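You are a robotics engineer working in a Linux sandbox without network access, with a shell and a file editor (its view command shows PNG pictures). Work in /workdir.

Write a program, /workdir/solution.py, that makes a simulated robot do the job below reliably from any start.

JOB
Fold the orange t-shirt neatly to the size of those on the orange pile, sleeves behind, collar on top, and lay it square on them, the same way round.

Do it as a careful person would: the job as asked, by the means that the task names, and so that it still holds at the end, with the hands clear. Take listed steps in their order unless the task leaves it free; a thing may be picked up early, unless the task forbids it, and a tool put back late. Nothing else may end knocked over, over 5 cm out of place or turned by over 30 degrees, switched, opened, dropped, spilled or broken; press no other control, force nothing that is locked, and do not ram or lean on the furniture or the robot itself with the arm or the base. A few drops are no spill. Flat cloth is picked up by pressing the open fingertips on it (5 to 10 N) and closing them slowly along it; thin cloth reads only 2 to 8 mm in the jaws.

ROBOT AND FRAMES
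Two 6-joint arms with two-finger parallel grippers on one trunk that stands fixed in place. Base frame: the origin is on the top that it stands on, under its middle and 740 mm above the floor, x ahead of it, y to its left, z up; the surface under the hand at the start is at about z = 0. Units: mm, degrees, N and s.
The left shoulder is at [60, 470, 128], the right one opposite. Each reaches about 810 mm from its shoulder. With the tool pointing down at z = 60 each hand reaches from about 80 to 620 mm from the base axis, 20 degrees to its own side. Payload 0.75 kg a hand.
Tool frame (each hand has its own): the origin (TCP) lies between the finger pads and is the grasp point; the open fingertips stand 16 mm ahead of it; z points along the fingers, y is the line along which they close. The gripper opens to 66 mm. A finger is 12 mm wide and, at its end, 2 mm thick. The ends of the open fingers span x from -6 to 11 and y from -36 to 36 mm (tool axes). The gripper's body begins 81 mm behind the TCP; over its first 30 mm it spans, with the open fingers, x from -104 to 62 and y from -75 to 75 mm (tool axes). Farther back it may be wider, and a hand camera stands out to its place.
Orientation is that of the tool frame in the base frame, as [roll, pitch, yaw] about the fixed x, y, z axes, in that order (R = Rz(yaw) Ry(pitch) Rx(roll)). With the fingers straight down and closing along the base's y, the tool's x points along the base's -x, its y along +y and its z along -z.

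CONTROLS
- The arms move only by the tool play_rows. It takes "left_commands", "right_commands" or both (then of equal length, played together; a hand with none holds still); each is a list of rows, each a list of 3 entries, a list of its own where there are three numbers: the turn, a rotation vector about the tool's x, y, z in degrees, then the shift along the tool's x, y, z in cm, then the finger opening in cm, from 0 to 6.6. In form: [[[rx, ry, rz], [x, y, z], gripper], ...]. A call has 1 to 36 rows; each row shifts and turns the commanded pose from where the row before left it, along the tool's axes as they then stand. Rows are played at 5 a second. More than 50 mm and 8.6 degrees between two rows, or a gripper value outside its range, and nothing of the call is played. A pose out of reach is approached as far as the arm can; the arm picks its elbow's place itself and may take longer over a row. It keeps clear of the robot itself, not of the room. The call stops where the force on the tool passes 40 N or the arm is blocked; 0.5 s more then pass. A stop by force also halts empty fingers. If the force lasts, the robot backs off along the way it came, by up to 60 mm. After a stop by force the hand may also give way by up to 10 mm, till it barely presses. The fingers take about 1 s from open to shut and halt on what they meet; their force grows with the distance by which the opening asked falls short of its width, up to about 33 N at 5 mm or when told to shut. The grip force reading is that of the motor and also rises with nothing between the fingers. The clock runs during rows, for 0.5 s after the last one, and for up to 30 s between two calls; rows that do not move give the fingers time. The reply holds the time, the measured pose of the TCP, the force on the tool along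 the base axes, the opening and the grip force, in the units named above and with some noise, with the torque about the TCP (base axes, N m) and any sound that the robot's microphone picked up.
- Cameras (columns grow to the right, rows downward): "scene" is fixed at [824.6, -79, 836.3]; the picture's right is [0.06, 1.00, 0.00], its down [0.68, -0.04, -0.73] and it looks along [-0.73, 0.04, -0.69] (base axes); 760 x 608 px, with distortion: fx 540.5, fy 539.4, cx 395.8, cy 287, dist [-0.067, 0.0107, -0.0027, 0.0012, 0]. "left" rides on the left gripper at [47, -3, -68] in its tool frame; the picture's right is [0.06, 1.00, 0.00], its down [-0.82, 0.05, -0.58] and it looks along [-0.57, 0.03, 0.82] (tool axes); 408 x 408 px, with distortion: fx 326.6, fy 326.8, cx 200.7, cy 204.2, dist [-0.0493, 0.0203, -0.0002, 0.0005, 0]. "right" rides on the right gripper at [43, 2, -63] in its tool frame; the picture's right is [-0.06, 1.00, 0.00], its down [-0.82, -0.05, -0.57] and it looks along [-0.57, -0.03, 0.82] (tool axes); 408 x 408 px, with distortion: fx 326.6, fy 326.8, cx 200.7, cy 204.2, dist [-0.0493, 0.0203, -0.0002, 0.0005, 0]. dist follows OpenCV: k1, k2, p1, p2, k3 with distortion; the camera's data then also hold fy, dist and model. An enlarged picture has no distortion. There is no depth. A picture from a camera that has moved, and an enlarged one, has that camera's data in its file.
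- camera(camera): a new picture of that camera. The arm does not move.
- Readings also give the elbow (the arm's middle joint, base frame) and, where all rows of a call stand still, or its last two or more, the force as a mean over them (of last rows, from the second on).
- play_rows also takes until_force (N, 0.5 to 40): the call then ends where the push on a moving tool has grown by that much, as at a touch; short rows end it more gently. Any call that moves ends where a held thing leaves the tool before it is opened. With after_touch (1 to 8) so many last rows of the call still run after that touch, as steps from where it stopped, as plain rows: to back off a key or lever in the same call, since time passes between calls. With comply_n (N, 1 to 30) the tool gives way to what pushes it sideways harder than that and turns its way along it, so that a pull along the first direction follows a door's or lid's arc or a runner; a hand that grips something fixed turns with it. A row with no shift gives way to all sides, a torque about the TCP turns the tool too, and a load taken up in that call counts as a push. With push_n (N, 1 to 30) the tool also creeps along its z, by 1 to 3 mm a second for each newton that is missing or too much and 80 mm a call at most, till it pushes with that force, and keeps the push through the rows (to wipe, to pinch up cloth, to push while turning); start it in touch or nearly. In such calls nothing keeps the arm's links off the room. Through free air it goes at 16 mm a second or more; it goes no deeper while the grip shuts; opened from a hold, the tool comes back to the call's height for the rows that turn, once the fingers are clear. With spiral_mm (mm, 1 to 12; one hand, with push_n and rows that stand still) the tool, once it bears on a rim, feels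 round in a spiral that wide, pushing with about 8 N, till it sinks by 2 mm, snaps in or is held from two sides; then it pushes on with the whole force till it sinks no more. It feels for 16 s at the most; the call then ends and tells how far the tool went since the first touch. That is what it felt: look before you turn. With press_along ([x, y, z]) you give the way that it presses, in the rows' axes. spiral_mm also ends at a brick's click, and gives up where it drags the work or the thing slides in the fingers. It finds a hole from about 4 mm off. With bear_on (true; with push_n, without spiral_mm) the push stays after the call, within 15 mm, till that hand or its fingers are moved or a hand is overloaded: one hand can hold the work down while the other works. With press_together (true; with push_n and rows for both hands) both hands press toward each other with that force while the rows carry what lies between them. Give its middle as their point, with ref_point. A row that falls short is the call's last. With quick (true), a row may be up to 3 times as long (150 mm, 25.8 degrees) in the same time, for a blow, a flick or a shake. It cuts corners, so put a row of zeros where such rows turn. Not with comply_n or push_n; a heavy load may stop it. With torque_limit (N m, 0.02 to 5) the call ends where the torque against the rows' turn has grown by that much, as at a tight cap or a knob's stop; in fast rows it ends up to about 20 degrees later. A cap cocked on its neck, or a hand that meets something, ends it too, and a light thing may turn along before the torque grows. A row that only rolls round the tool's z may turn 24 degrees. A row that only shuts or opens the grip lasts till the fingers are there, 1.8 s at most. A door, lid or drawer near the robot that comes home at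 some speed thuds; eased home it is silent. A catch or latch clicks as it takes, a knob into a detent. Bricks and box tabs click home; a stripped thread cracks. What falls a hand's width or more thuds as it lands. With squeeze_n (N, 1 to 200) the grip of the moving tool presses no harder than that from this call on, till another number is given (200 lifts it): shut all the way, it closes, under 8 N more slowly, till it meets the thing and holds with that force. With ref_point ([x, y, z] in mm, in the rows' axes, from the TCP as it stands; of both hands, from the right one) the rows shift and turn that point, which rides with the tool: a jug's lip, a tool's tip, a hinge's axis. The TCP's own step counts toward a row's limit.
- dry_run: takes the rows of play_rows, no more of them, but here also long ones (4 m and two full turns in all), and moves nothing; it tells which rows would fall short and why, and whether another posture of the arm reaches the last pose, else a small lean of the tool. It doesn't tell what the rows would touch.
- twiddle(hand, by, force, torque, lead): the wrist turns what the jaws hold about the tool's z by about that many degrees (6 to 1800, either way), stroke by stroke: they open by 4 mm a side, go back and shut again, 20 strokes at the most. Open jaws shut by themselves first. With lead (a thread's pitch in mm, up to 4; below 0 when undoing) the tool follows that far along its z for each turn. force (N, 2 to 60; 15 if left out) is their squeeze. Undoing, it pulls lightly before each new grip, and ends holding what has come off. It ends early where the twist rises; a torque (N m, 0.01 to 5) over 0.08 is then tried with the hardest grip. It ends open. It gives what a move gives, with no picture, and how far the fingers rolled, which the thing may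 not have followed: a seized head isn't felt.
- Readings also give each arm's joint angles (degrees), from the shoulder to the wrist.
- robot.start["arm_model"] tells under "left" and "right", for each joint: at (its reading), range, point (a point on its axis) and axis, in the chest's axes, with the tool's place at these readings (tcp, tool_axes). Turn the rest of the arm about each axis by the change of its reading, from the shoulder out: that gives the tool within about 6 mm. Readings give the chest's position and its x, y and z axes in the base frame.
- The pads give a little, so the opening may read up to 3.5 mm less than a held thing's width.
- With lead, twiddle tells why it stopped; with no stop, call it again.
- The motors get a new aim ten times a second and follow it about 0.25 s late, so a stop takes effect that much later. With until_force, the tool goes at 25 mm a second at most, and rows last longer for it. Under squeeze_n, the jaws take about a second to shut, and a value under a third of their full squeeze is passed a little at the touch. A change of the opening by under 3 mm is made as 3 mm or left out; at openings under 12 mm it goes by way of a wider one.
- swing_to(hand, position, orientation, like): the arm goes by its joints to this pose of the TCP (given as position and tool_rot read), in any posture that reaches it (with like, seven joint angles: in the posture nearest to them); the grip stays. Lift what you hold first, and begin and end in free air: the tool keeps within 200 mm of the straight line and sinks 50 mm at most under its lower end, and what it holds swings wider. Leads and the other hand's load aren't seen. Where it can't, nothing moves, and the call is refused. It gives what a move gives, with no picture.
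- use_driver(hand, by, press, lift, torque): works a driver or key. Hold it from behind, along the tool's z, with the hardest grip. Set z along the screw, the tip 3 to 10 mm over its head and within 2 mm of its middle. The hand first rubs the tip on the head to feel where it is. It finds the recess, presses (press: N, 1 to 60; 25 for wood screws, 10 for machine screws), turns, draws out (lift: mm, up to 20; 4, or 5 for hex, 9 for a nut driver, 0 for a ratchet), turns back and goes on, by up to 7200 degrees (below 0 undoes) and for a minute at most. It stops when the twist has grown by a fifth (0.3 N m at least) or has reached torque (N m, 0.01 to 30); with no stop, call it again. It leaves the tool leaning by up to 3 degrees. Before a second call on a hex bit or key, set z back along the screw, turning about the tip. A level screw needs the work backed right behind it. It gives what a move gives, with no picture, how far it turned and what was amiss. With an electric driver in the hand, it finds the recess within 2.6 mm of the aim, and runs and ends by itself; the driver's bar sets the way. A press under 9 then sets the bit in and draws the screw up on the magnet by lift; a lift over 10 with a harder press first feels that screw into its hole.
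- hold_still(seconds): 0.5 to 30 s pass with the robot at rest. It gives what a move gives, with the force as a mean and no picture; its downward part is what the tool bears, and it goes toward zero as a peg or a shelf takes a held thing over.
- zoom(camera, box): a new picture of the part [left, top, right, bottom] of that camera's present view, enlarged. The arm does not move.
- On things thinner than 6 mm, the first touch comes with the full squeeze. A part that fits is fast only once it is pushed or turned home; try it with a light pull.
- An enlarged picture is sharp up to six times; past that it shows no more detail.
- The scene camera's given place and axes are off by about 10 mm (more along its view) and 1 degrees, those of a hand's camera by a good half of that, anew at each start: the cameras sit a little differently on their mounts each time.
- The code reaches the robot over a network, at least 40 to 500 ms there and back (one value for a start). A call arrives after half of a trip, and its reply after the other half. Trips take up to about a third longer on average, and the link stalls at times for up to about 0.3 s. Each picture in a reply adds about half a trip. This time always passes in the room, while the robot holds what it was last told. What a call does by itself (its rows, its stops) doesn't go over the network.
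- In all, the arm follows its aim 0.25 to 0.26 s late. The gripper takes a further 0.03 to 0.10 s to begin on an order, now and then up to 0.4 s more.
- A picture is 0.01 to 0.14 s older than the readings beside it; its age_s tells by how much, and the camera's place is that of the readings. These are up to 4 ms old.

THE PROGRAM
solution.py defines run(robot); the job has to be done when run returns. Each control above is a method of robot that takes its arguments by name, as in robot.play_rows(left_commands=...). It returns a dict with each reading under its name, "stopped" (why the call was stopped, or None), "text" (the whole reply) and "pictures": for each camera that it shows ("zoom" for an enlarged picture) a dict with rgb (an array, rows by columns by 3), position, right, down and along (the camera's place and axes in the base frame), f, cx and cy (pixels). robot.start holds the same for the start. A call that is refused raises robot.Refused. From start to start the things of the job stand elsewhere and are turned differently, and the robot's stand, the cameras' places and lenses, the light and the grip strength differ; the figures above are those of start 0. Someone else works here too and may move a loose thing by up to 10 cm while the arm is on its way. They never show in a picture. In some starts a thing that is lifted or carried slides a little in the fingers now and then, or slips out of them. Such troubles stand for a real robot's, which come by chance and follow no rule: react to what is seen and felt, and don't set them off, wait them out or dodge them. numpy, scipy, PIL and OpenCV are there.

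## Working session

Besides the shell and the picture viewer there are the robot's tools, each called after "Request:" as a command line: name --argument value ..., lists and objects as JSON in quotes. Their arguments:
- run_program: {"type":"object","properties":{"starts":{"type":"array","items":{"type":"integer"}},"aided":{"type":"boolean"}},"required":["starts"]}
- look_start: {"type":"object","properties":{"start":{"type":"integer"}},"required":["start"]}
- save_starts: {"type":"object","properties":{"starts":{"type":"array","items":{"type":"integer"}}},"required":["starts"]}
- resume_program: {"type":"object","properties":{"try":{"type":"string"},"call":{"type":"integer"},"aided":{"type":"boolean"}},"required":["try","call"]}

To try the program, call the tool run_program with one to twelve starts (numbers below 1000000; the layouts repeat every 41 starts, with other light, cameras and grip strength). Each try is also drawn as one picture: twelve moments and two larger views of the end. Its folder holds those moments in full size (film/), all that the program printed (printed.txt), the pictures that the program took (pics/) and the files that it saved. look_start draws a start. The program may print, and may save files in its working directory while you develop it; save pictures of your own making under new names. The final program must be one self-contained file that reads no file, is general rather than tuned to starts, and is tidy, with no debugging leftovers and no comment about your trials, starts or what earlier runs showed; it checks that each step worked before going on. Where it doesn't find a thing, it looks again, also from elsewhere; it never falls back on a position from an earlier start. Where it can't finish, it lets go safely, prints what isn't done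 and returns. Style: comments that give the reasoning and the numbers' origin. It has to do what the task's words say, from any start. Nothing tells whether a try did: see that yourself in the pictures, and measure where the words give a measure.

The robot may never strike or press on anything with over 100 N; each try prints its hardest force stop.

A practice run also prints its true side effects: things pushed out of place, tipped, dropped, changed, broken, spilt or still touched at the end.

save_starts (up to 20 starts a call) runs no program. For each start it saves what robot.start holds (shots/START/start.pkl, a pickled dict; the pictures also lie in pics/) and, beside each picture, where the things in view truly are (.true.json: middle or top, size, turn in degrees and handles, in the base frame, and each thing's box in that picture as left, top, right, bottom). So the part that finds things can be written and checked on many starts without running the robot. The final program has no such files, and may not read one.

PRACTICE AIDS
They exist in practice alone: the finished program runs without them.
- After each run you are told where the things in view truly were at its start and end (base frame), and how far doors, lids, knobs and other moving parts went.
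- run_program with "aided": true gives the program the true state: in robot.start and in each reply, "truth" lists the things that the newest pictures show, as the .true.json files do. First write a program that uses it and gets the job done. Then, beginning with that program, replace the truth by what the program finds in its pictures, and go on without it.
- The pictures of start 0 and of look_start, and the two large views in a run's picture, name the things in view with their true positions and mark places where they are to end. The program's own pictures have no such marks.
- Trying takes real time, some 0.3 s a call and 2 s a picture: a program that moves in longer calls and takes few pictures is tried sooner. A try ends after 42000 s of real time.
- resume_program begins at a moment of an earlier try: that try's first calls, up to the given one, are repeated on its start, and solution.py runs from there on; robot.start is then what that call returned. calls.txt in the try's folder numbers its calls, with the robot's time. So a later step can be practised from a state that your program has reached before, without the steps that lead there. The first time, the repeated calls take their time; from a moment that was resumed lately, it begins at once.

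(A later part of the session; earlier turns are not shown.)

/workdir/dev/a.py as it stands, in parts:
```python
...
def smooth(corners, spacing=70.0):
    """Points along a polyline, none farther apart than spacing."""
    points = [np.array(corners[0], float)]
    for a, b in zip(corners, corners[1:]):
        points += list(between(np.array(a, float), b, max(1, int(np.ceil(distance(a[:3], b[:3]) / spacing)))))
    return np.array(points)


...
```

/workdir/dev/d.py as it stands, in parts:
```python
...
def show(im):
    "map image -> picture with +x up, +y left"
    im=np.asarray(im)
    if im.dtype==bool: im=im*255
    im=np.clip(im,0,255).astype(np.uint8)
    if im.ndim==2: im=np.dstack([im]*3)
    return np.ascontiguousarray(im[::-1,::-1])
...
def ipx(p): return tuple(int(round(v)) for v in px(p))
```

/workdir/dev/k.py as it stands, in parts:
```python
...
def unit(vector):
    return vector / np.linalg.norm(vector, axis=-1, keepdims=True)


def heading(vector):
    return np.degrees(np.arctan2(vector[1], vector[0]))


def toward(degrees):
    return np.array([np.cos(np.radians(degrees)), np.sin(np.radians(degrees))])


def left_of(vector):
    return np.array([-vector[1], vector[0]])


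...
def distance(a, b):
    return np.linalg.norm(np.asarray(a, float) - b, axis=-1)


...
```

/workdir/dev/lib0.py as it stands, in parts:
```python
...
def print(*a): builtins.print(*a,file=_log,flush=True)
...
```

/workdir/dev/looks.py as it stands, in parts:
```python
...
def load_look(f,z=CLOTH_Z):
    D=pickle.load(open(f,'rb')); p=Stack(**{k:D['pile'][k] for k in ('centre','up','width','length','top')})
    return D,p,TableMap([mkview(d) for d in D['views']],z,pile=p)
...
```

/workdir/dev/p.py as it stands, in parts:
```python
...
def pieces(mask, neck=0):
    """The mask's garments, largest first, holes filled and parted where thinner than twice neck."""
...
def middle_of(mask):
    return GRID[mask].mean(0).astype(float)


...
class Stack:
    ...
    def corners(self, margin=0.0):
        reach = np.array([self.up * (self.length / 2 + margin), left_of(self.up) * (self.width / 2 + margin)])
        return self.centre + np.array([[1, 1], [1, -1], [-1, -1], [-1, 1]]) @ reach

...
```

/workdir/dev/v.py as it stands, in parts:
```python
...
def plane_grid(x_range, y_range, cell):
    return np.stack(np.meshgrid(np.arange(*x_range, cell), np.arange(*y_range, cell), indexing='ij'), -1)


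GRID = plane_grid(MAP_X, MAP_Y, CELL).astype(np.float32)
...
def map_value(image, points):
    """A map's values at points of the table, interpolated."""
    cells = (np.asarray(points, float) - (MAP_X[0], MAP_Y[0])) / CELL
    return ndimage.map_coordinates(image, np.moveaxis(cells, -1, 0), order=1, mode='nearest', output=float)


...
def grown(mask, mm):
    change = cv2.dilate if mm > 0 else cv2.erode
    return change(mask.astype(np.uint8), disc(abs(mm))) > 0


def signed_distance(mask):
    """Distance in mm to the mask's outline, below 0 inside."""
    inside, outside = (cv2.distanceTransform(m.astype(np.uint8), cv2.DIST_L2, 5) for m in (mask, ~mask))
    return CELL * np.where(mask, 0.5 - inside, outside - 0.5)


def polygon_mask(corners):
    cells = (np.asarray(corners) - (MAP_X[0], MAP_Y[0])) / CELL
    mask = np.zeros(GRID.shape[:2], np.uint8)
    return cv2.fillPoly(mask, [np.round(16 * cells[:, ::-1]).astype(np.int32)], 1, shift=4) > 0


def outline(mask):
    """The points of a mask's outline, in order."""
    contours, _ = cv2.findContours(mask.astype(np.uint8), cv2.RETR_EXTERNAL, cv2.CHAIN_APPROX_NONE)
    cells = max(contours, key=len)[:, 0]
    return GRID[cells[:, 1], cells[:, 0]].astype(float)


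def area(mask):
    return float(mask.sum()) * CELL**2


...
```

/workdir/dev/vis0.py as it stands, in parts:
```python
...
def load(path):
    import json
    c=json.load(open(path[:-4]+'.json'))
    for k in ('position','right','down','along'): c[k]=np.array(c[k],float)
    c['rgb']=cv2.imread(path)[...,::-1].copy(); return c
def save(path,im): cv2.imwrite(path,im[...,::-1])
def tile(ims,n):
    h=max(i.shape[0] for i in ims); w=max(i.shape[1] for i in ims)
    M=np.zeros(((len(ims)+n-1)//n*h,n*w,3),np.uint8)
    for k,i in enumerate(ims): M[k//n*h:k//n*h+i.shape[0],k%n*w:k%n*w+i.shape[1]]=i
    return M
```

```bash
cd /workdir/dev; cat a.py m.py e6.py d.py looks.py
```

```text
# ---------------------------------------------------------------------------
# Pinching and carrying cloth
# ---------------------------------------------------------------------------

HOVER_Z = 85.0   # fingertips clear a heap
AIM_Z = 28.0     # here the lag of the soft joints is read and made up for
PRESS_Z = -4.0   # the cloth is met at 3 mm and the arm gives about 1 mm a newton: 5 to 10 N


def solve_path(hand, points, yaws):
    """Postures that pinch at the first point and carry through the others, with their strain, or None."""
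    best = None
    for flip in (0, 180):
        path = []
        for point, yaw in zip([lifted(points[0][:2], HOVER_Z), *points], [yaws[0], *yaws]):
            q = posture(hand, point, yaw + flip, level=len(path) < 2)
            if q is None or (path and np.abs(q - path[-1]).max() > 100):
                break
            path.append(q)
        else:
            path = np.array(path)
            fingers_down = -forward(hand, path)[3][:, 2, 2]
            strain = 3 * (1 - fingers_down[1]) + (1 - fingers_down).mean() + np.abs(path[:, 5]).max() / 1500
            passed = np.vstack([between(a, b, 4) for a, b in zip(path, path[1:])])
            if allowed(hand, passed).all() and (best is None or strain < best[0]):
                best = (strain, yaws[0] + flip, path)
    return best


class Carry:
    """One pinch with one or both hands, and the way that the fingertips go from there."""

    def __init__(self, ways):
        """ways: for each hand its points (n, 3) and the headings (n) of the ridge in its jaws."""
        self.ways, self.paths, self.pinch_yaw, self.strain = ways, {}, {}, 0.0
        for hand, (points, yaws) in ways.items():
            solved = solve_path(hand, points, yaws)
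            if solved is None:
                self.strain = np.inf
                return
            self.strain += solved[0]
            self.pinch_yaw[hand], self.paths[hand] = solved[1:]
        if len(ways) == 2 and not apart(self.paths['left'], self.paths['right']).all():
            self.strain = np.inf

    @property
    def possible(self):
        return np.isfinite(self.strain)


def shifted(hand, q, shift):
    """The posture with the hand shifted, but not turned."""
    _, _, tcp, axes = forward(hand, q)
    return inverse(hand, tcp + shift, axes)


def hover(arms, carry, opening):
    hands = list(carry.paths)
    for hand in HANDS:
        if hand not in hands:
            arms.go_park(hand)
    for order in (hands, hands[::-1]):
        if all(arms.travel(hand, carry.paths[hand][0], opening) for hand in order):
            return
        for hand in HANDS:
            arms.go_park(hand)
    raise Blocked('no way to the cloth')


def stirred(postures, number):
    """The postures, shifted by a hair. A row that only works the fingers would wait for them."""
    return {hand: shifted(hand, q, [0, 0, 0.15 * (number % 2)]) for hand, q in postures.items()}


def pinch(arms, carry, opening, surface=0.0):
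    hover(arms, carry, opening)
    down = {hand: path[1] for hand, path in carry.paths.items()}
    over = {hand: shifted(hand, q, [0, 0, surface + AIM_Z]) for hand, q in down.items()}
    arms.play([(over, opening, 30)])
    pressed = {}
    for hand, q in down.items():
        lag = np.clip(fingertip(hand, over[hand]) - arms.tip(hand), -10, 10)
        pressed[hand] = shifted(hand, q, lag + [0, 0, surface + PRESS_Z])
    # Under 12 mm the fingers would go by way of a wider opening, so they shut from there at once.
    widths = [opening, *np.arange(opening - 5, 12.5, -5), 0, 0, 0, 0]
    arms.play([(pressed, opening, 14)] + [(stirred(pressed, i + 1), width, ROW_MM) for i, width in enumerate(widths)])
    log('pinched', [(h, arms.tip(h), fingertip(h, down[h]), arms.width(h)) for h in down])  #D


def follow(arms, carry, first=2, last=None, pace=ROW_MM):
    count = len(next(iter(carry.paths.values())))
    arms.play([({hand: path[i] for hand, path in carry.paths.items()}, None, pace) for i in range(first, last or count)])


def shake(arms, hands, way, times=2):
    here = {hand: arms.aim(hand) for hand in hands}
    there = {hand: shifted(hand, q, way) for hand, q in here.items()}
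    if all(allowed(hand, q) for hand, q in there.items()):
        arms.play([(there, None, 150), (there, None, 150), (here, None, 150), (here, None, 150)] * times, quick=True)


def let_go(arms, hands, opening=30.0):
    here = {hand: arms.aim(hand) for hand in hands}
    above = {}
    for hand in hands:
        raised = [shifted(hand, here[hand], [0, 0, rise]) for rise in (80, 55, 30)]
        above[hand] = next((q for q in raised if allowed(hand, q)), here[hand])
    arms.play([(stirred(here, i + 1), opening, ROW_MM) for i in range(4)] + [(above, opening, 25)])


def smooth(corners, spacing=70.0):
    """Points along a polyline, none farther apart than spacing."""
    points = [np.array(corners[0], float)]
    for a, b in zip(corners, corners[1:]):
        points += list(between(np.array(a, float), b, max(1, int(np.ceil(distance(a[:3], b[:3]) / spacing)))))
    return np.array(points)


# ---------------------------------------------------------------------------
# Where there is room
# ---------------------------------------------------------------------------

class Room:
    """The free part of the table."""

    def __init__(self, pile, far_edge):
        x, y = GRID[..., 0], GRID[..., 1]
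        standing = (polygon_mask(pile.corners(margin=8)) | (np.hypot(x, y) < POLE_FOOT_RADIUS)
                    | (np.hypot(x - SHOULDER['left'][0], np.abs(y) - SHOULDER['left'][1]) < ARM_FOOT_RADIUS))
        self.to_things = -signed_distance(~standing)
        self.to_edge = -signed_distance((x < far_edge) & (x > -70) & (np.abs(y) < ROOM_HALF_WIDTH))
        self.clearance = np.minimum(self.to_things, self.to_edge)

    def crowding(self, points, margin=25.0):
        """How much points (..., n, 2) lack of their margin to anything."""
        return (np.maximum(margin - map_value(self.clearance, points), 0)**2).mean(-1)**0.5


def placings(step=30.0, angle_step=15.0):
    """A grid of places and headings on the table: the places, the headings and their unit vectors."""
    x, y, angle = (part.ravel() for part in np.meshgrid(
        np.arange(30.0, 620, step), np.arange(-420.0, 421, step), np.arange(0.0, 360, angle_step)))
    return np.c_[x, y], angle, toward(angle).T


def placed(shape, places, directions):
    """A shape (n, 2) at each of the places, its x along each of the directions."""
    return places[:, None] + shape[:, :1] * directions[:, None] + shape[:, 1:] * left_of(directions.T).T[:, None]


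def stretch(hand, points):
    """How far points lie beyond where the hand reaches with its fingers about down."""
    far = distance(points, SHOULDER[hand][:2])
    return np.maximum(far - 570, 0) + np.maximum(230 - far, 0)


def first_possible(costs, build, tries=60):
    """The cheapest candidate that the arms can carry out."""
    for number in np.argsort(costs)[:tries]:
        carry = build(number)
        if carry is not None and carry.possible:
            carry.cost = costs[number] + 30 * carry.strain
            return carry
    return None


# ---------------------------------------------------------------------------
# Spreading the shirt
# ---------------------------------------------------------------------------

HANG_Z = 535.0   # the shirt's longest line, from a hem corner to the far sleeve, hangs free
LAY_Z = 12.0


def nearest_alike(yaw, wanted):
    """The jaws are alike both ways round: yaw or its opposite, whichever is nearer to wanted."""
    return wanted + wrap(2 * (yaw - wanted)) / 2


def tip_near(mask, point, size=40.0):
    """Where to pinch the cloth's tip at point, and the heading in which the tip points."""
    cells = GRID[mask].astype(float)
    grip = cells[distance(cells, point) < size].mean(0)
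    return grip, heading(grip - cells[distance(cells, point) < 2 * size].mean(0))


def plan_line(room, grip, yaw):
    """One hand hangs the shirt up by grip and lays it down in a line."""
    places, angles, directions = placings()
    line = placed(np.array([[x, y] for x in np.linspace(-260, 290, 10) for y in (-70, 0, 70)]), places, directions)
    tails, ends = places - 260 * directions, places + 260 * directions
    shared = 2 * room.crowding(line) + 0.02 * distance(tails, grip) + 0.5 * np.maximum(np.abs(ends[:, 1]) - 430, 0)
    options = []
    for hand in HANDS:
        if not any(posture(hand, lifted(grip, 0.0), yaw + flip, level=True) is not None for flip in (0, 180)):
            continue
        # The run-up may come in at an angle, where the arm would not reach straight behind the line.
        bends = np.array([0.0, -35, 35, -70, 70])
        run_ups = tails - 150 * np.moveaxis(toward(angles + bends[:, None]), 0, -1)
        reaches = distance(run_ups, SHOULDER[hand][:2])
        run_up_costs = (0.05 * np.abs(bends)[:, None] + 0.3 * np.maximum(reaches - 620, 0) + 1000 * (reaches > 670)
                        + 0.2 * np.maximum(70 - map_value(room.to_things, run_ups), 0))
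        starts = run_ups[run_up_costs.argmin(0), np.arange(len(angles))]
        costs = (shared + run_up_costs.min(0) + 0.3 * stretch(hand, ends)
                 + 0.3 * stretch(other(hand), tails + 70 * directions))

        def build(n):
            # Up high the arm reaches farthest with the hand in line with it.
            first, top, last = (heading(point - SHOULDER[hand][:2]) for point in (grip, starts[n], ends[n]))
            first, last = nearest_alike(yaw, first), nearest_alike(angles[n], last)
            way = smooth([[*grip, 0, first], [*grip, 110, first], [*(grip + starts[n]) / 2, 400, top],
                          [*starts[n], HANG_Z, top], [*tails[n], HANG_Z - 40, top],
                          [*(tails[n] + 130 * directions[n]), HANG_Z - 120, top],
                          [*(ends[n] - 30 * directions[n]), 45, last], [*ends[n], LAY_Z, last]], 120)
            carry = Carry({hand: (way[:, :3], way[:, 3])})
            carry.end, carry.footprint, carry.direction = ends[n], line[n], directions[n]
            return carry
        options.append(first_possible(costs, build))
    return min(filter(None, options), key=lambda carry: carry.cost, default=None)


def two_hand_ways(poses):
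    """poses: rows of x, y, z of the middle, heading from the right hand to the left, and their distance."""
    offsets = poses[:, 4:] / 2 * np.c_[toward(poses[:, 3]).T, np.zeros(len(poses))]
    return {hand: (poses[:, :3] + SIDE[hand] * offsets, poses[:, 3]) for hand in HANDS}


def plan_spread(room, grips, span, drop, sides=(1, -1)):
    """Both hands lift the shirt by grips, pull them span apart and lay it down, trailing.
    The cloth hangs down by drop. The hands lead toward the given side of the line from
    the first grip to the second (1: its left)."""
    places, angles, directions = placings()
    shape = np.array([[x, y] for x in np.linspace(-drop / 2, drop / 2, 7) for y in np.linspace(-1, 1, 7) * 245])
    cloth = placed(shape, places, directions)
    starts, ends = places - (drop / 2 + 70) * directions, places + (drop / 2 - 20) * directions
    shared = 2 * room.crowding(cloth) + 0.5 * np.maximum(40 - map_value(room.to_things, starts), 0)
    middle, apart_now = np.mean(grips, 0), distance(*grips)
    options = []
    for first_hand in HANDS:
        line_now = heading(SIDE[first_hand] * (grips[0] - grips[1]))
        if abs(wrap(line_now - 90)) > 115:
            continue
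        for side in sides:
            # The line from the right hand to the left, when the hands lead along each direction.
            lines = line_now + wrap(angles + 90 * side * SIDE[first_hand] - line_now)
            halves = span / 2 * toward(lines).T
            costs = shared + 0.03 * np.abs(lines - line_now) + 0.1 * np.abs(wrap(lines - 90)) + sum(
                0.3 * stretch(hand, at + SIDE[hand] * halves) for hand in HANDS for at in (starts, ends))

            def build(n):
                high = drop + 10
                poses = smooth([[*middle, 0, line_now, apart_now], [*middle, 90, line_now, apart_now],
                                [*(middle + starts[n]) / 2, 0.75 * high, (line_now + lines[n]) / 2, span],
                                [*starts[n], high, lines[n], span],
                                [*(starts[n] + 130 * directions[n]), high - 70, lines[n], span],
                                [*(ends[n] - 30 * directions[n]), 40, lines[n], span],
                                [*ends[n], LAY_Z, lines[n], span]], 80)
                carry = Carry(two_hand_ways(poses))
                carry.footprint, carry.direction = cloth[n], directions[n]
                return carry
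            options.append(first_possible(costs, build, 25))
    return min(filter(None, options), key=lambda carry: carry.cost, default=None)


# ---------------------------------------------------------------------------
# The job
# ---------------------------------------------------------------------------

class GiveUp(Exception):
    """The job cannot be finished."""


class Job:
    def __init__(self, robot):
        self.arms = Arms(robot)
        self.eyes = Eyes(robot, self.arms)
        self.pile = self.room = None
        self.looks = 0  #D

    def survey(self):
        """A map of all the table in front of the robot."""
        x, y = GRID[..., 0], GRID[..., 1]
        front = ((x > 0) & (x < 700) & (np.abs(y) < 520) & (np.hypot(x, y) > 80)
                 & (np.hypot(x - SHOULDER['left'][0], np.abs(y) - SHOULDER['left'][1]) > 150))
        for hand in HANDS:
            self.arms.go_park(hand)
        table = TableMap([self.eyes.take('scene')], z=FEATURE_Z)
        return self.eyes.fill(table, lambda seen: front | grown(seen.orange, 30), 8)

    def calibrate(self):
        table = self.survey()
        centres = [middle_of(mask) for mask in pieces(table.orange, neck=35)]
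        views = list(table.views)
        for hand in HANDS:
            self.arms.go_park(other(hand))
            views += self.eyes.varied_views(hand, centres, 9, 0)
        pairs = matched_rays(views, centres)
        errors, gaps = fit_errors(views, pairs)
        log('calibrated', len(gaps), np.median(gaps), errors)  #D
        self.eyes.errors = errors
        self.arms.offset = {hand: errors[hand][:6] for hand in HANDS}
        views = [view.correct(errors) for view in views]
        self.pile, others = find_pile(TableMap(views, z=FEATURE_Z))
        self.far_edge = TableMap(views, z=0.0).far_edge()
        self.room = Room(self.pile, self.far_edge)
        log('pile', self.pile.__dict__, 'edge', self.far_edge)  #D
        return outline(others[0])

    def look(self, expected):
        """A new map of the shirt, which is expected round these points, and its mask."""
        near = grown(polygon_mask(cv2.convexHull(np.float32(expected))[:, 0]), 20)
        off_pile = ~polygon_mask(self.pile.corners(margin=14))
        free = (self.room.to_things > 10) & (self.room.to_edge > -40)

        def wanted(table):
            return free & (near | grown(table.orange & off_pile, 30))
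        for hand in HANDS:
            self.arms.go_park(hand)
        table = self.eyes.fill(TableMap(pile=self.pile), wanted, 5)
        found = pieces(table.orange & off_pile)
        self.looks += 1  #D
        dump('look%02d' % self.looks, dict(views=[v.__dict__ for v in table.views], pile=self.pile.__dict__, edge=self.far_edge, errors=self.eyes.errors, truth=self.arms.reply.get('truth'), commanded=self.arms.commanded, clock=self.arms.reply['clock']))  #D
        log('LOOK', self.looks, len(table.views), 'area', area(found[0]), 't', self.arms.reply['clock'], [t for t in self.arms.reply.get('truth', []) if 'corners' in t])  #D
        return table, found[0]

    def perform(self, carry, opening=44.0):
        log('CARRY', carry.cost, {h: (w[0][0], w[1][0], w[0][-1]) for h, w in carry.ways.items()})  #D
        pinch(self.arms, carry, opening)
        top = int(np.argmax(next(iter(carry.ways.values()))[0][:, 2])) + 2
        follow(self.arms, carry, 2, top)
        if self.shaking:
            shake(self.arms, list(carry.paths), lifted(60 * carry.direction, -70.0))
        self.eyes.take('scene')  #D
        follow(self.arms, carry, top)
        let_go(self.arms, list(carry.paths))
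        return self.look(carry.footprint)


def ends_of(mask):
    points = outline(mask)[::3]
    far = distance(points[:, None], points); i, j = np.unravel_index(far.argmax(), far.shape)
    return points[i], points[j]


def attempt(job, carry):
    try:
        return job.perform(carry)
    except Blocked as e:
        log('BLOCKED', e)
        let_go(job.arms, list(carry.paths))
        return job.look(np.vstack([carry.footprint] + [w[0][:, :2] for w in carry.ways.values()]))


def run(robot):
    job = Job(robot)
    import os
    start = int(os.getcwd().split('start')[-1]) if 'start' in os.getcwd() else int(robot.start['left_position'][1])
    job.shaking = start % 2 == 0
    log('cwd', os.getcwd(), 'shaking', job.shaking)
    table, mask = job.look(job.calibrate())
    away = middle_of(mask)
    carry = None
    for k in range(4):
        points = outline(mask)
        grip, yaw = tip_near(mask, points[np.argmax(distance(points, away))])
        carry = plan_line(job.room, grip, yaw)
        table, mask = attempt(job, carry)
        away = carry.end
        ends = ends_of(mask)
        log('length', distance(*ends))
        if distance(*ends) > 480:
            grips = [tip_near(mask, p)[0] for p in ends]
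            carry = plan_spread(job.room, grips, distance(*grips) + 15, 320)
            if carry: break
    else:
        return
    table, mask = attempt(job, carry)
    ends = [carry.ways[h][0][-1][:2] for h in HANDS]
    points = outline(mask); u = unit(ends[1] - ends[0])
    far = points[np.argmax(np.abs((points - ends[0]) @ left_of(u)))]
    end = points[np.argmax(distance(points, far))]
    grips = [tip_near(mask, p)[0] for p in (far, end)]
    log('sleeves', grips, distance(*grips))
    carry = plan_spread(job.room, grips, max(distance(*grips), 440), 350)
    if carry: table, mask = attempt(job, carry)
# offline helpers
import sys,os
os.chdir('/tmp')
exec(''.join(open('/workdir/dev/'+f).read() for f in os.environ.get('MODS','k.py v.py c.py y.py p.py a.py').split()))
sys.path.insert(0,'/workdir/dev')
from vis0 import tile,save
def mkview(d):
    v=View.__new__(View); v.__dict__.update(d); return v
def show(im):
    "map image -> picture with +x up, +y left"
    im=np.asarray(im)
    if im.dtype==bool: im=im*255
    im=np.clip(im,0,255).astype(np.uint8)
    if im.ndim==2: im=np.dstack([im]*3)
    return np.ascontiguousarray(im[::-1,::-1])
def px(p):
    p=np.asarray(p,float); return np.stack([GRID.shape[1]-1-(p[...,1]-MAP_Y[0])/CELL,GRID.shape[0]-1-(p[...,0]-MAP_X[0])/CELL],-1)
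def ipx(p): return tuple(int(round(v)) for v in px(p))
exec(open('/workdir/dev/d.py').read())
import glob
def load_look(f,z=CLOTH_Z):
    D=pickle.load(open(f,'rb')); p=Stack(**{k:D['pile'][k] for k in ('centre','up','width','length','top')})
    return D,p,TableMap([mkview(d) for d in D['views']],z,pile=p)
def crop_look(f,half=150,scale=1.0):
    D,p,T=load_look(f); im=show(T.colour)
    m=pieces(T.orange&~polygon_mask(p.corners(14)))[0]
    for t in D['truth'] or []:
        if 'own_corners' in t:
            for k,c in enumerate(t['own_corners']): cv2.circle(im,ipx(c[:2]),3,(255,0,0) if k<2 else (0,0,255),-1)
            cv2.circle(im,ipx(t['neck'][:2]),3,(0,160,0),-1)
    for g in D.get('marks',[]): cv2.drawMarker(im,ipx(g),(0,0,0),cv2.MARKER_CROSS,8)
    o=outline(m); c=ipx((o.min(0)+o.max(0))/2)
    im=np.pad(im,((300,300),(300,300),(0,0)))[c[1]+300-half:c[1]+300+half,c[0]+300-half:c[0]+300+half].copy()
    im=cv2.resize(im,None,fx=scale,fy=scale,interpolation=cv2.INTER_AREA if scale<1 else cv2.INTER_CUBIC)
    cv2.putText(im,f.split('_start')[1].replace('/look',':')[:-4]+' %.0f'%(area(m)/1000),(3,14),0,.5,(255,0,0),1)
    return im
if __name__=='__main__':
    run=sys.argv[1]; first=int(sys.argv[2]); n=int(sys.argv[3]); scale=float(sys.argv[4]); ims=[]
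    ds=[f'/workdir/runs/{run}_start{s}' for s in sys.argv[5:]] or sorted(glob.glob(f'/workdir/runs/{run}_*'))
    for d in ds:
        fs=sorted(glob.glob(d+'/look*.pkl'))[first-1:first-1+n]
        ims+=[crop_look(f,160,scale) for f in fs]
        if n<8 and len(ds)>6: ims+=[np.zeros((10,10,3),np.uint8)]*(n-len(fs))
        else: ims+=[np.zeros((10,10,3),np.uint8)]*(-len(fs)%min(n,7))
    cols=n*max(1,int(1600/(320*scale*n))) if n<8 else 7
    save('/tmp/a.png',tile(ims,cols))
```

View /workdir/start0/pics/000_scene.png

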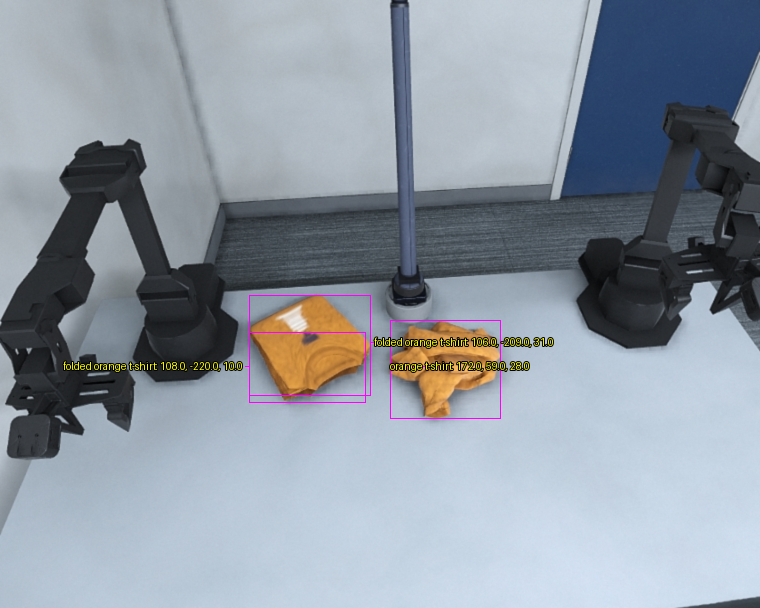

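```bash
cd /workdir/dev; ls ../runs | tr '\n' ' '; python looks.py 010 1 7 0.7 11 18 21; python - <<'E'
import pickle
D=pickle.load(open('/workdir/runs/010_start11/look05.pkl','rb'))
print(D['truth']); print(D['pile'],D['edge'],D['clock'])
E
```

```text
003_start8 004_start11 005_start11 005_start17 005_start18 005_start21 006_start0 006_start11 006_start12 006_start17 006_start18 006_start19 006_start21 006_start33 006_start35 006_start38 006_start6 006_start8 007_start17 007_start18 007_start19 007_start33 008_start0 008_start1 008_start11 008_start14 008_start2 008_start22 008_start23 008_start24 008_start30 008_start33 008_start5 008_start8 009_start0 009_start1 009_start11 009_start12 009_start17 009_start18 009_start19 009_start2 009_start21 009_start30 009_start33 009_start8 010_start0 010_start1 010_start11 010_start12 010_start17 010_start18 010_start19 010_start2 010_start21 010_start33 010_start6 010_start8 011_start0 012_start5 [{'name': 'orange t-shirt', 'centre': [423.0, -3.0, 7.0], 'corners': [[205.0, -148.0, 3.0], [515.0, -242.0, 19.0], [526.0, 227.0, 10.0], [260.0, 153.0, 11.0]], 'top_z': 29.0, 'own_corners': [[205.0, -148.0, 3.0], [264.0, 152.0, 2.0], [518.0, 235.0, 20.0], [496.0, -236.0, 15.0]], 'lies_open': 0.67, 'neck': [424.0, 11.0, 17.0]}]
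{'centre': array([316.52205955, 475.52710061]), 'up': array([-0.89956809,  0.43678056]), 'width': np.float64(178.9471984568383), 'length': np.float64(222.1264667003566), 'top': 35.0} 590.0 302.4
```

View /tmp/a.png

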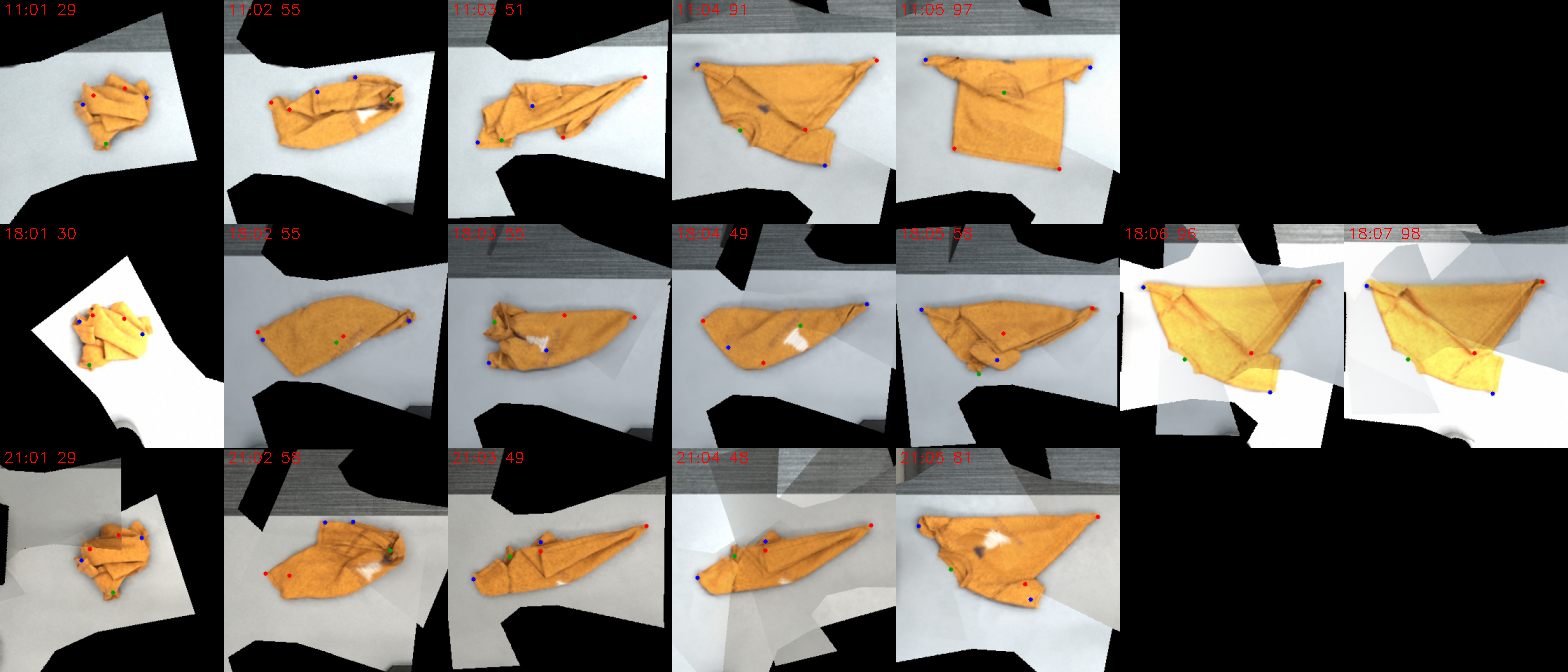

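```bash
cd /workdir/dev; cat > s.py <<'E'


# ---------------------------------------------------------------------------
# How the shirt lies
# ---------------------------------------------------------------------------

# Half of the flat shirt's outline, measured on a map: x from the hem to the collar, y across.
HEM, ARMPIT, CUFF_LOW, CUFF_TOP, SHOULDER_SEAM, NECK_SIDE, NECK = HALF_OUTLINE = np.array(
    [[0, 153], [262, 150], [248, 205], [336, 248], [393, 140], [432, 58], [416, 0]], float)
PATTERN = np.vstack([HALF_OUTLINE, HALF_OUTLINE[-2::-1] * (1, -1)])
PATTERN_DISTANCE = signed_distance(polygon_mask(PATTERN))
PATTERN_MIDDLE = middle_of(PATTERN_DISTANCE < 0)


def mirrored(point, side):
    return point * np.array([1, side])


class Lie:
    """The pattern on the table; what would lie beyond a straight fold is turned over it."""

    def __init__(self, x, y, angle, fold_angle=0.0, fold_at=5000.0):
        self.origin, self.angle = np.array([x, y]), angle
        self.up = toward(angle)
        self.axes = np.array([self.up, left_of(self.up)])
        self.normal, self.fold_at = toward(fold_angle), fold_at
        self.match = 0.0

    def on_pattern(self, points):
        return (points - self.origin) @ self.axes.T + PATTERN_MIDDLE

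    def unfolded(self, pattern_points):
        return (pattern_points - PATTERN_MIDDLE) @ self.axes + self.origin

    def beyond(self, points):
        return (points - self.origin) @ self.normal - self.fold_at

    def turned_over(self, points):
        return points - 2 * self.beyond(points)[..., None] * self.normal

    def on_table(self, pattern_points):
        points = self.unfolded(pattern_points)
        return np.where(self.beyond(points)[..., None] > 0, self.turned_over(points), points)

    def layer_distances(self, points):
        return [map_value(PATTERN_DISTANCE, self.on_pattern(at)) for at in (points, self.turned_over(points))]

    def outline_distance(self, points):
        return np.maximum(np.minimum(*self.layer_distances(points)), self.beyond(points))

    def is_free(self, pattern_point):
        """Whether this corner has no other layer over or under it, or lies at the fold's end."""
        point = self.on_table(pattern_point[None])
        return max(self.layer_distances(point))[0] > 12 or abs(self.beyond(point)[0]) < 35


def fit_lie(mask, guesses):
    """The Lie that matches the mask best, refined from each of the guesses of its numbers."""
    near = grown(mask, 70)[::4, ::4]
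    points, seen = GRID[::4, ::4][near].astype(float), signed_distance(mask)[::4, ::4][near]
    lies = []
    for numbers in guesses:
        for band in (25, 8):
            numbers = least_squares(lambda n: np.tanh(Lie(*n).outline_distance(points) / band) - np.tanh(seen / band),
                                    numbers, x_scale='jac', max_nfev=12, diff_step=None).x
        lie = Lie(*numbers)
        covered = lie.outline_distance(points) < 0
        lie.match = (covered & (seen < 0)).sum() / (covered | (seen < 0)).sum()
        lies.append(lie)
    return max(lies, key=lambda lie: lie.match)


def flat_lie(mask):
    return fit_lie(mask, [[*middle_of(mask), angle] for angle in range(0, 360, 45)])


class Folds:
    """The shapes of the pattern folded once in every way, to compare a mask with."""

    def __init__(self):
        # Points behind a fold that runs along the y axis, with the shape's middle at y = 0.
        self.points = plane_grid((-495, 0), (-330, 331), 10).reshape(-1, 2).astype(float)
        self.numbers, shapes = [], []
        for angle in range(0, 360, 6):
            reach = ((PATTERN - PATTERN_MIDDLE) @ toward(-angle)).max()
            for depth in np.arange(0, reach + 12, 12):
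                covered = Lie(-depth, 0, angle, 0, depth).outline_distance(self.points) < 0
                shift = -self.points[covered, 1].mean()
                self.numbers.append((depth, shift, angle))
                shapes.append(Lie(-depth, shift, angle, 0, depth).outline_distance(self.points) < 0)
        self.shapes = np.array(shapes, np.float32)

    def lie(self, mask):
        """A fold shows as a long edge of the mask's hull."""
        hull = cv2.approxPolyDP(cv2.convexHull(outline(mask).astype(np.float32)), 14, True)[:, 0].astype(float)
        edges = sorted(zip(hull, np.roll(hull, -1, 0)), key=lambda edge: -distance(*edge))[:4]
        middle, guesses = middle_of(mask), []
        for a, b in edges:
            normal = left_of(unit(b - a))
            normal *= np.sign((a - middle) @ normal)
            axes = np.array([normal, left_of(normal)])
            foot = middle + normal * np.percentile((outline(mask) - middle) @ normal, 90)
            seen = (map_value(mask, foot + self.points @ axes) > 0.5).astype(np.float32)
            common = self.shapes @ seen
            matches = common / (self.shapes.sum(1) + seen.sum() - common)
            for n in np.argsort(-matches)[:2]:
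                depth, shift, angle = self.numbers[n]
                guesses.append((matches[n], [*(foot + np.array([-depth, shift]) @ axes),
                                             angle + heading(normal), heading(normal), depth]))
        return fit_lie(mask, [numbers for _, numbers in sorted(guesses, key=lambda guess: -guess[0])[:4]])
E
sed -i "s/'k.py v.py c.py y.py p.py a.py'/'k.py v.py c.py y.py p.py s.py a.py'/" d.py
cat > fits.py <<'E'
exec(open('/workdir/dev/looks.py').read().split("if __name__")[0])
from multiprocessing import Pool
t0=time.time(); FO=Folds(); print('folds',time.time()-t0,FO.shapes.shape)
def one(f):
    D,p,T=load_look(f); im=show(T.colour)
    m=pieces(T.orange&~polygon_mask(p.corners(14)))[0]
    if area(m)<float(os.environ.get('MINA',60000)): return None
    t0=time.time(); L=FO.lie(m); dt=time.time()-t0
    P=smooth(np.c_[np.vstack([PATTERN,PATTERN[:1]]),np.zeros(len(PATTERN)+1)],6)[:,:2]
    for q in L.on_table(P): cv2.circle(im,ipx(q),0,(0,0,0),-1)
    for t in D['truth'] or []:
        if 'own_corners' in t:
            for k,c in enumerate(t['own_corners']): cv2.circle(im,ipx(c[:2]),3,(255,0,0) if k<2 else (0,0,255),-1)
            cv2.circle(im,ipx(t['neck'][:2]),3,(0,160,0),-1)
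    for K,col in ((HEM,(255,0,0)),(CUFF_TOP,(0,0,255))):
        for s in (1,-1): cv2.circle(im,ipx(L.on_table(mirrored(K,s))),7,col,2 if L.is_free(mirrored(K,s)) else 1)
    o=outline(m); c=ipx((o.min(0)+o.max(0))/2); half=160
    im=np.pad(im,((300,300),(300,300),(0,0)))[c[1]+300-half:c[1]+300+half,c[0]+300-half:c[0]+300+half].copy()
    cv2.putText(im,f.split('_start')[1].replace('/look',':')[:-4]+' %.0f m%.2f %.1fs'%(area(m)/1000,L.match,dt),(3,14),0,.5,(255,0,0),1)
    return im
fs=sorted(sum([glob.glob(f'/workdir/runs/{a}*/look*.pkl') for a in sys.argv[1:]],[]))
ims=[i for i in Pool(4).map(one,fs) if i is not None]
print(len(ims)); save('/tmp/a.png',tile(ims[:20],5))
E
nproc; time python fits.py 009 010
```

```text
2
folds 1.0622425079345703 (1321, 3350)
13
real	0m12.611s
user	0m19.396s
sys	0m3.639s
```

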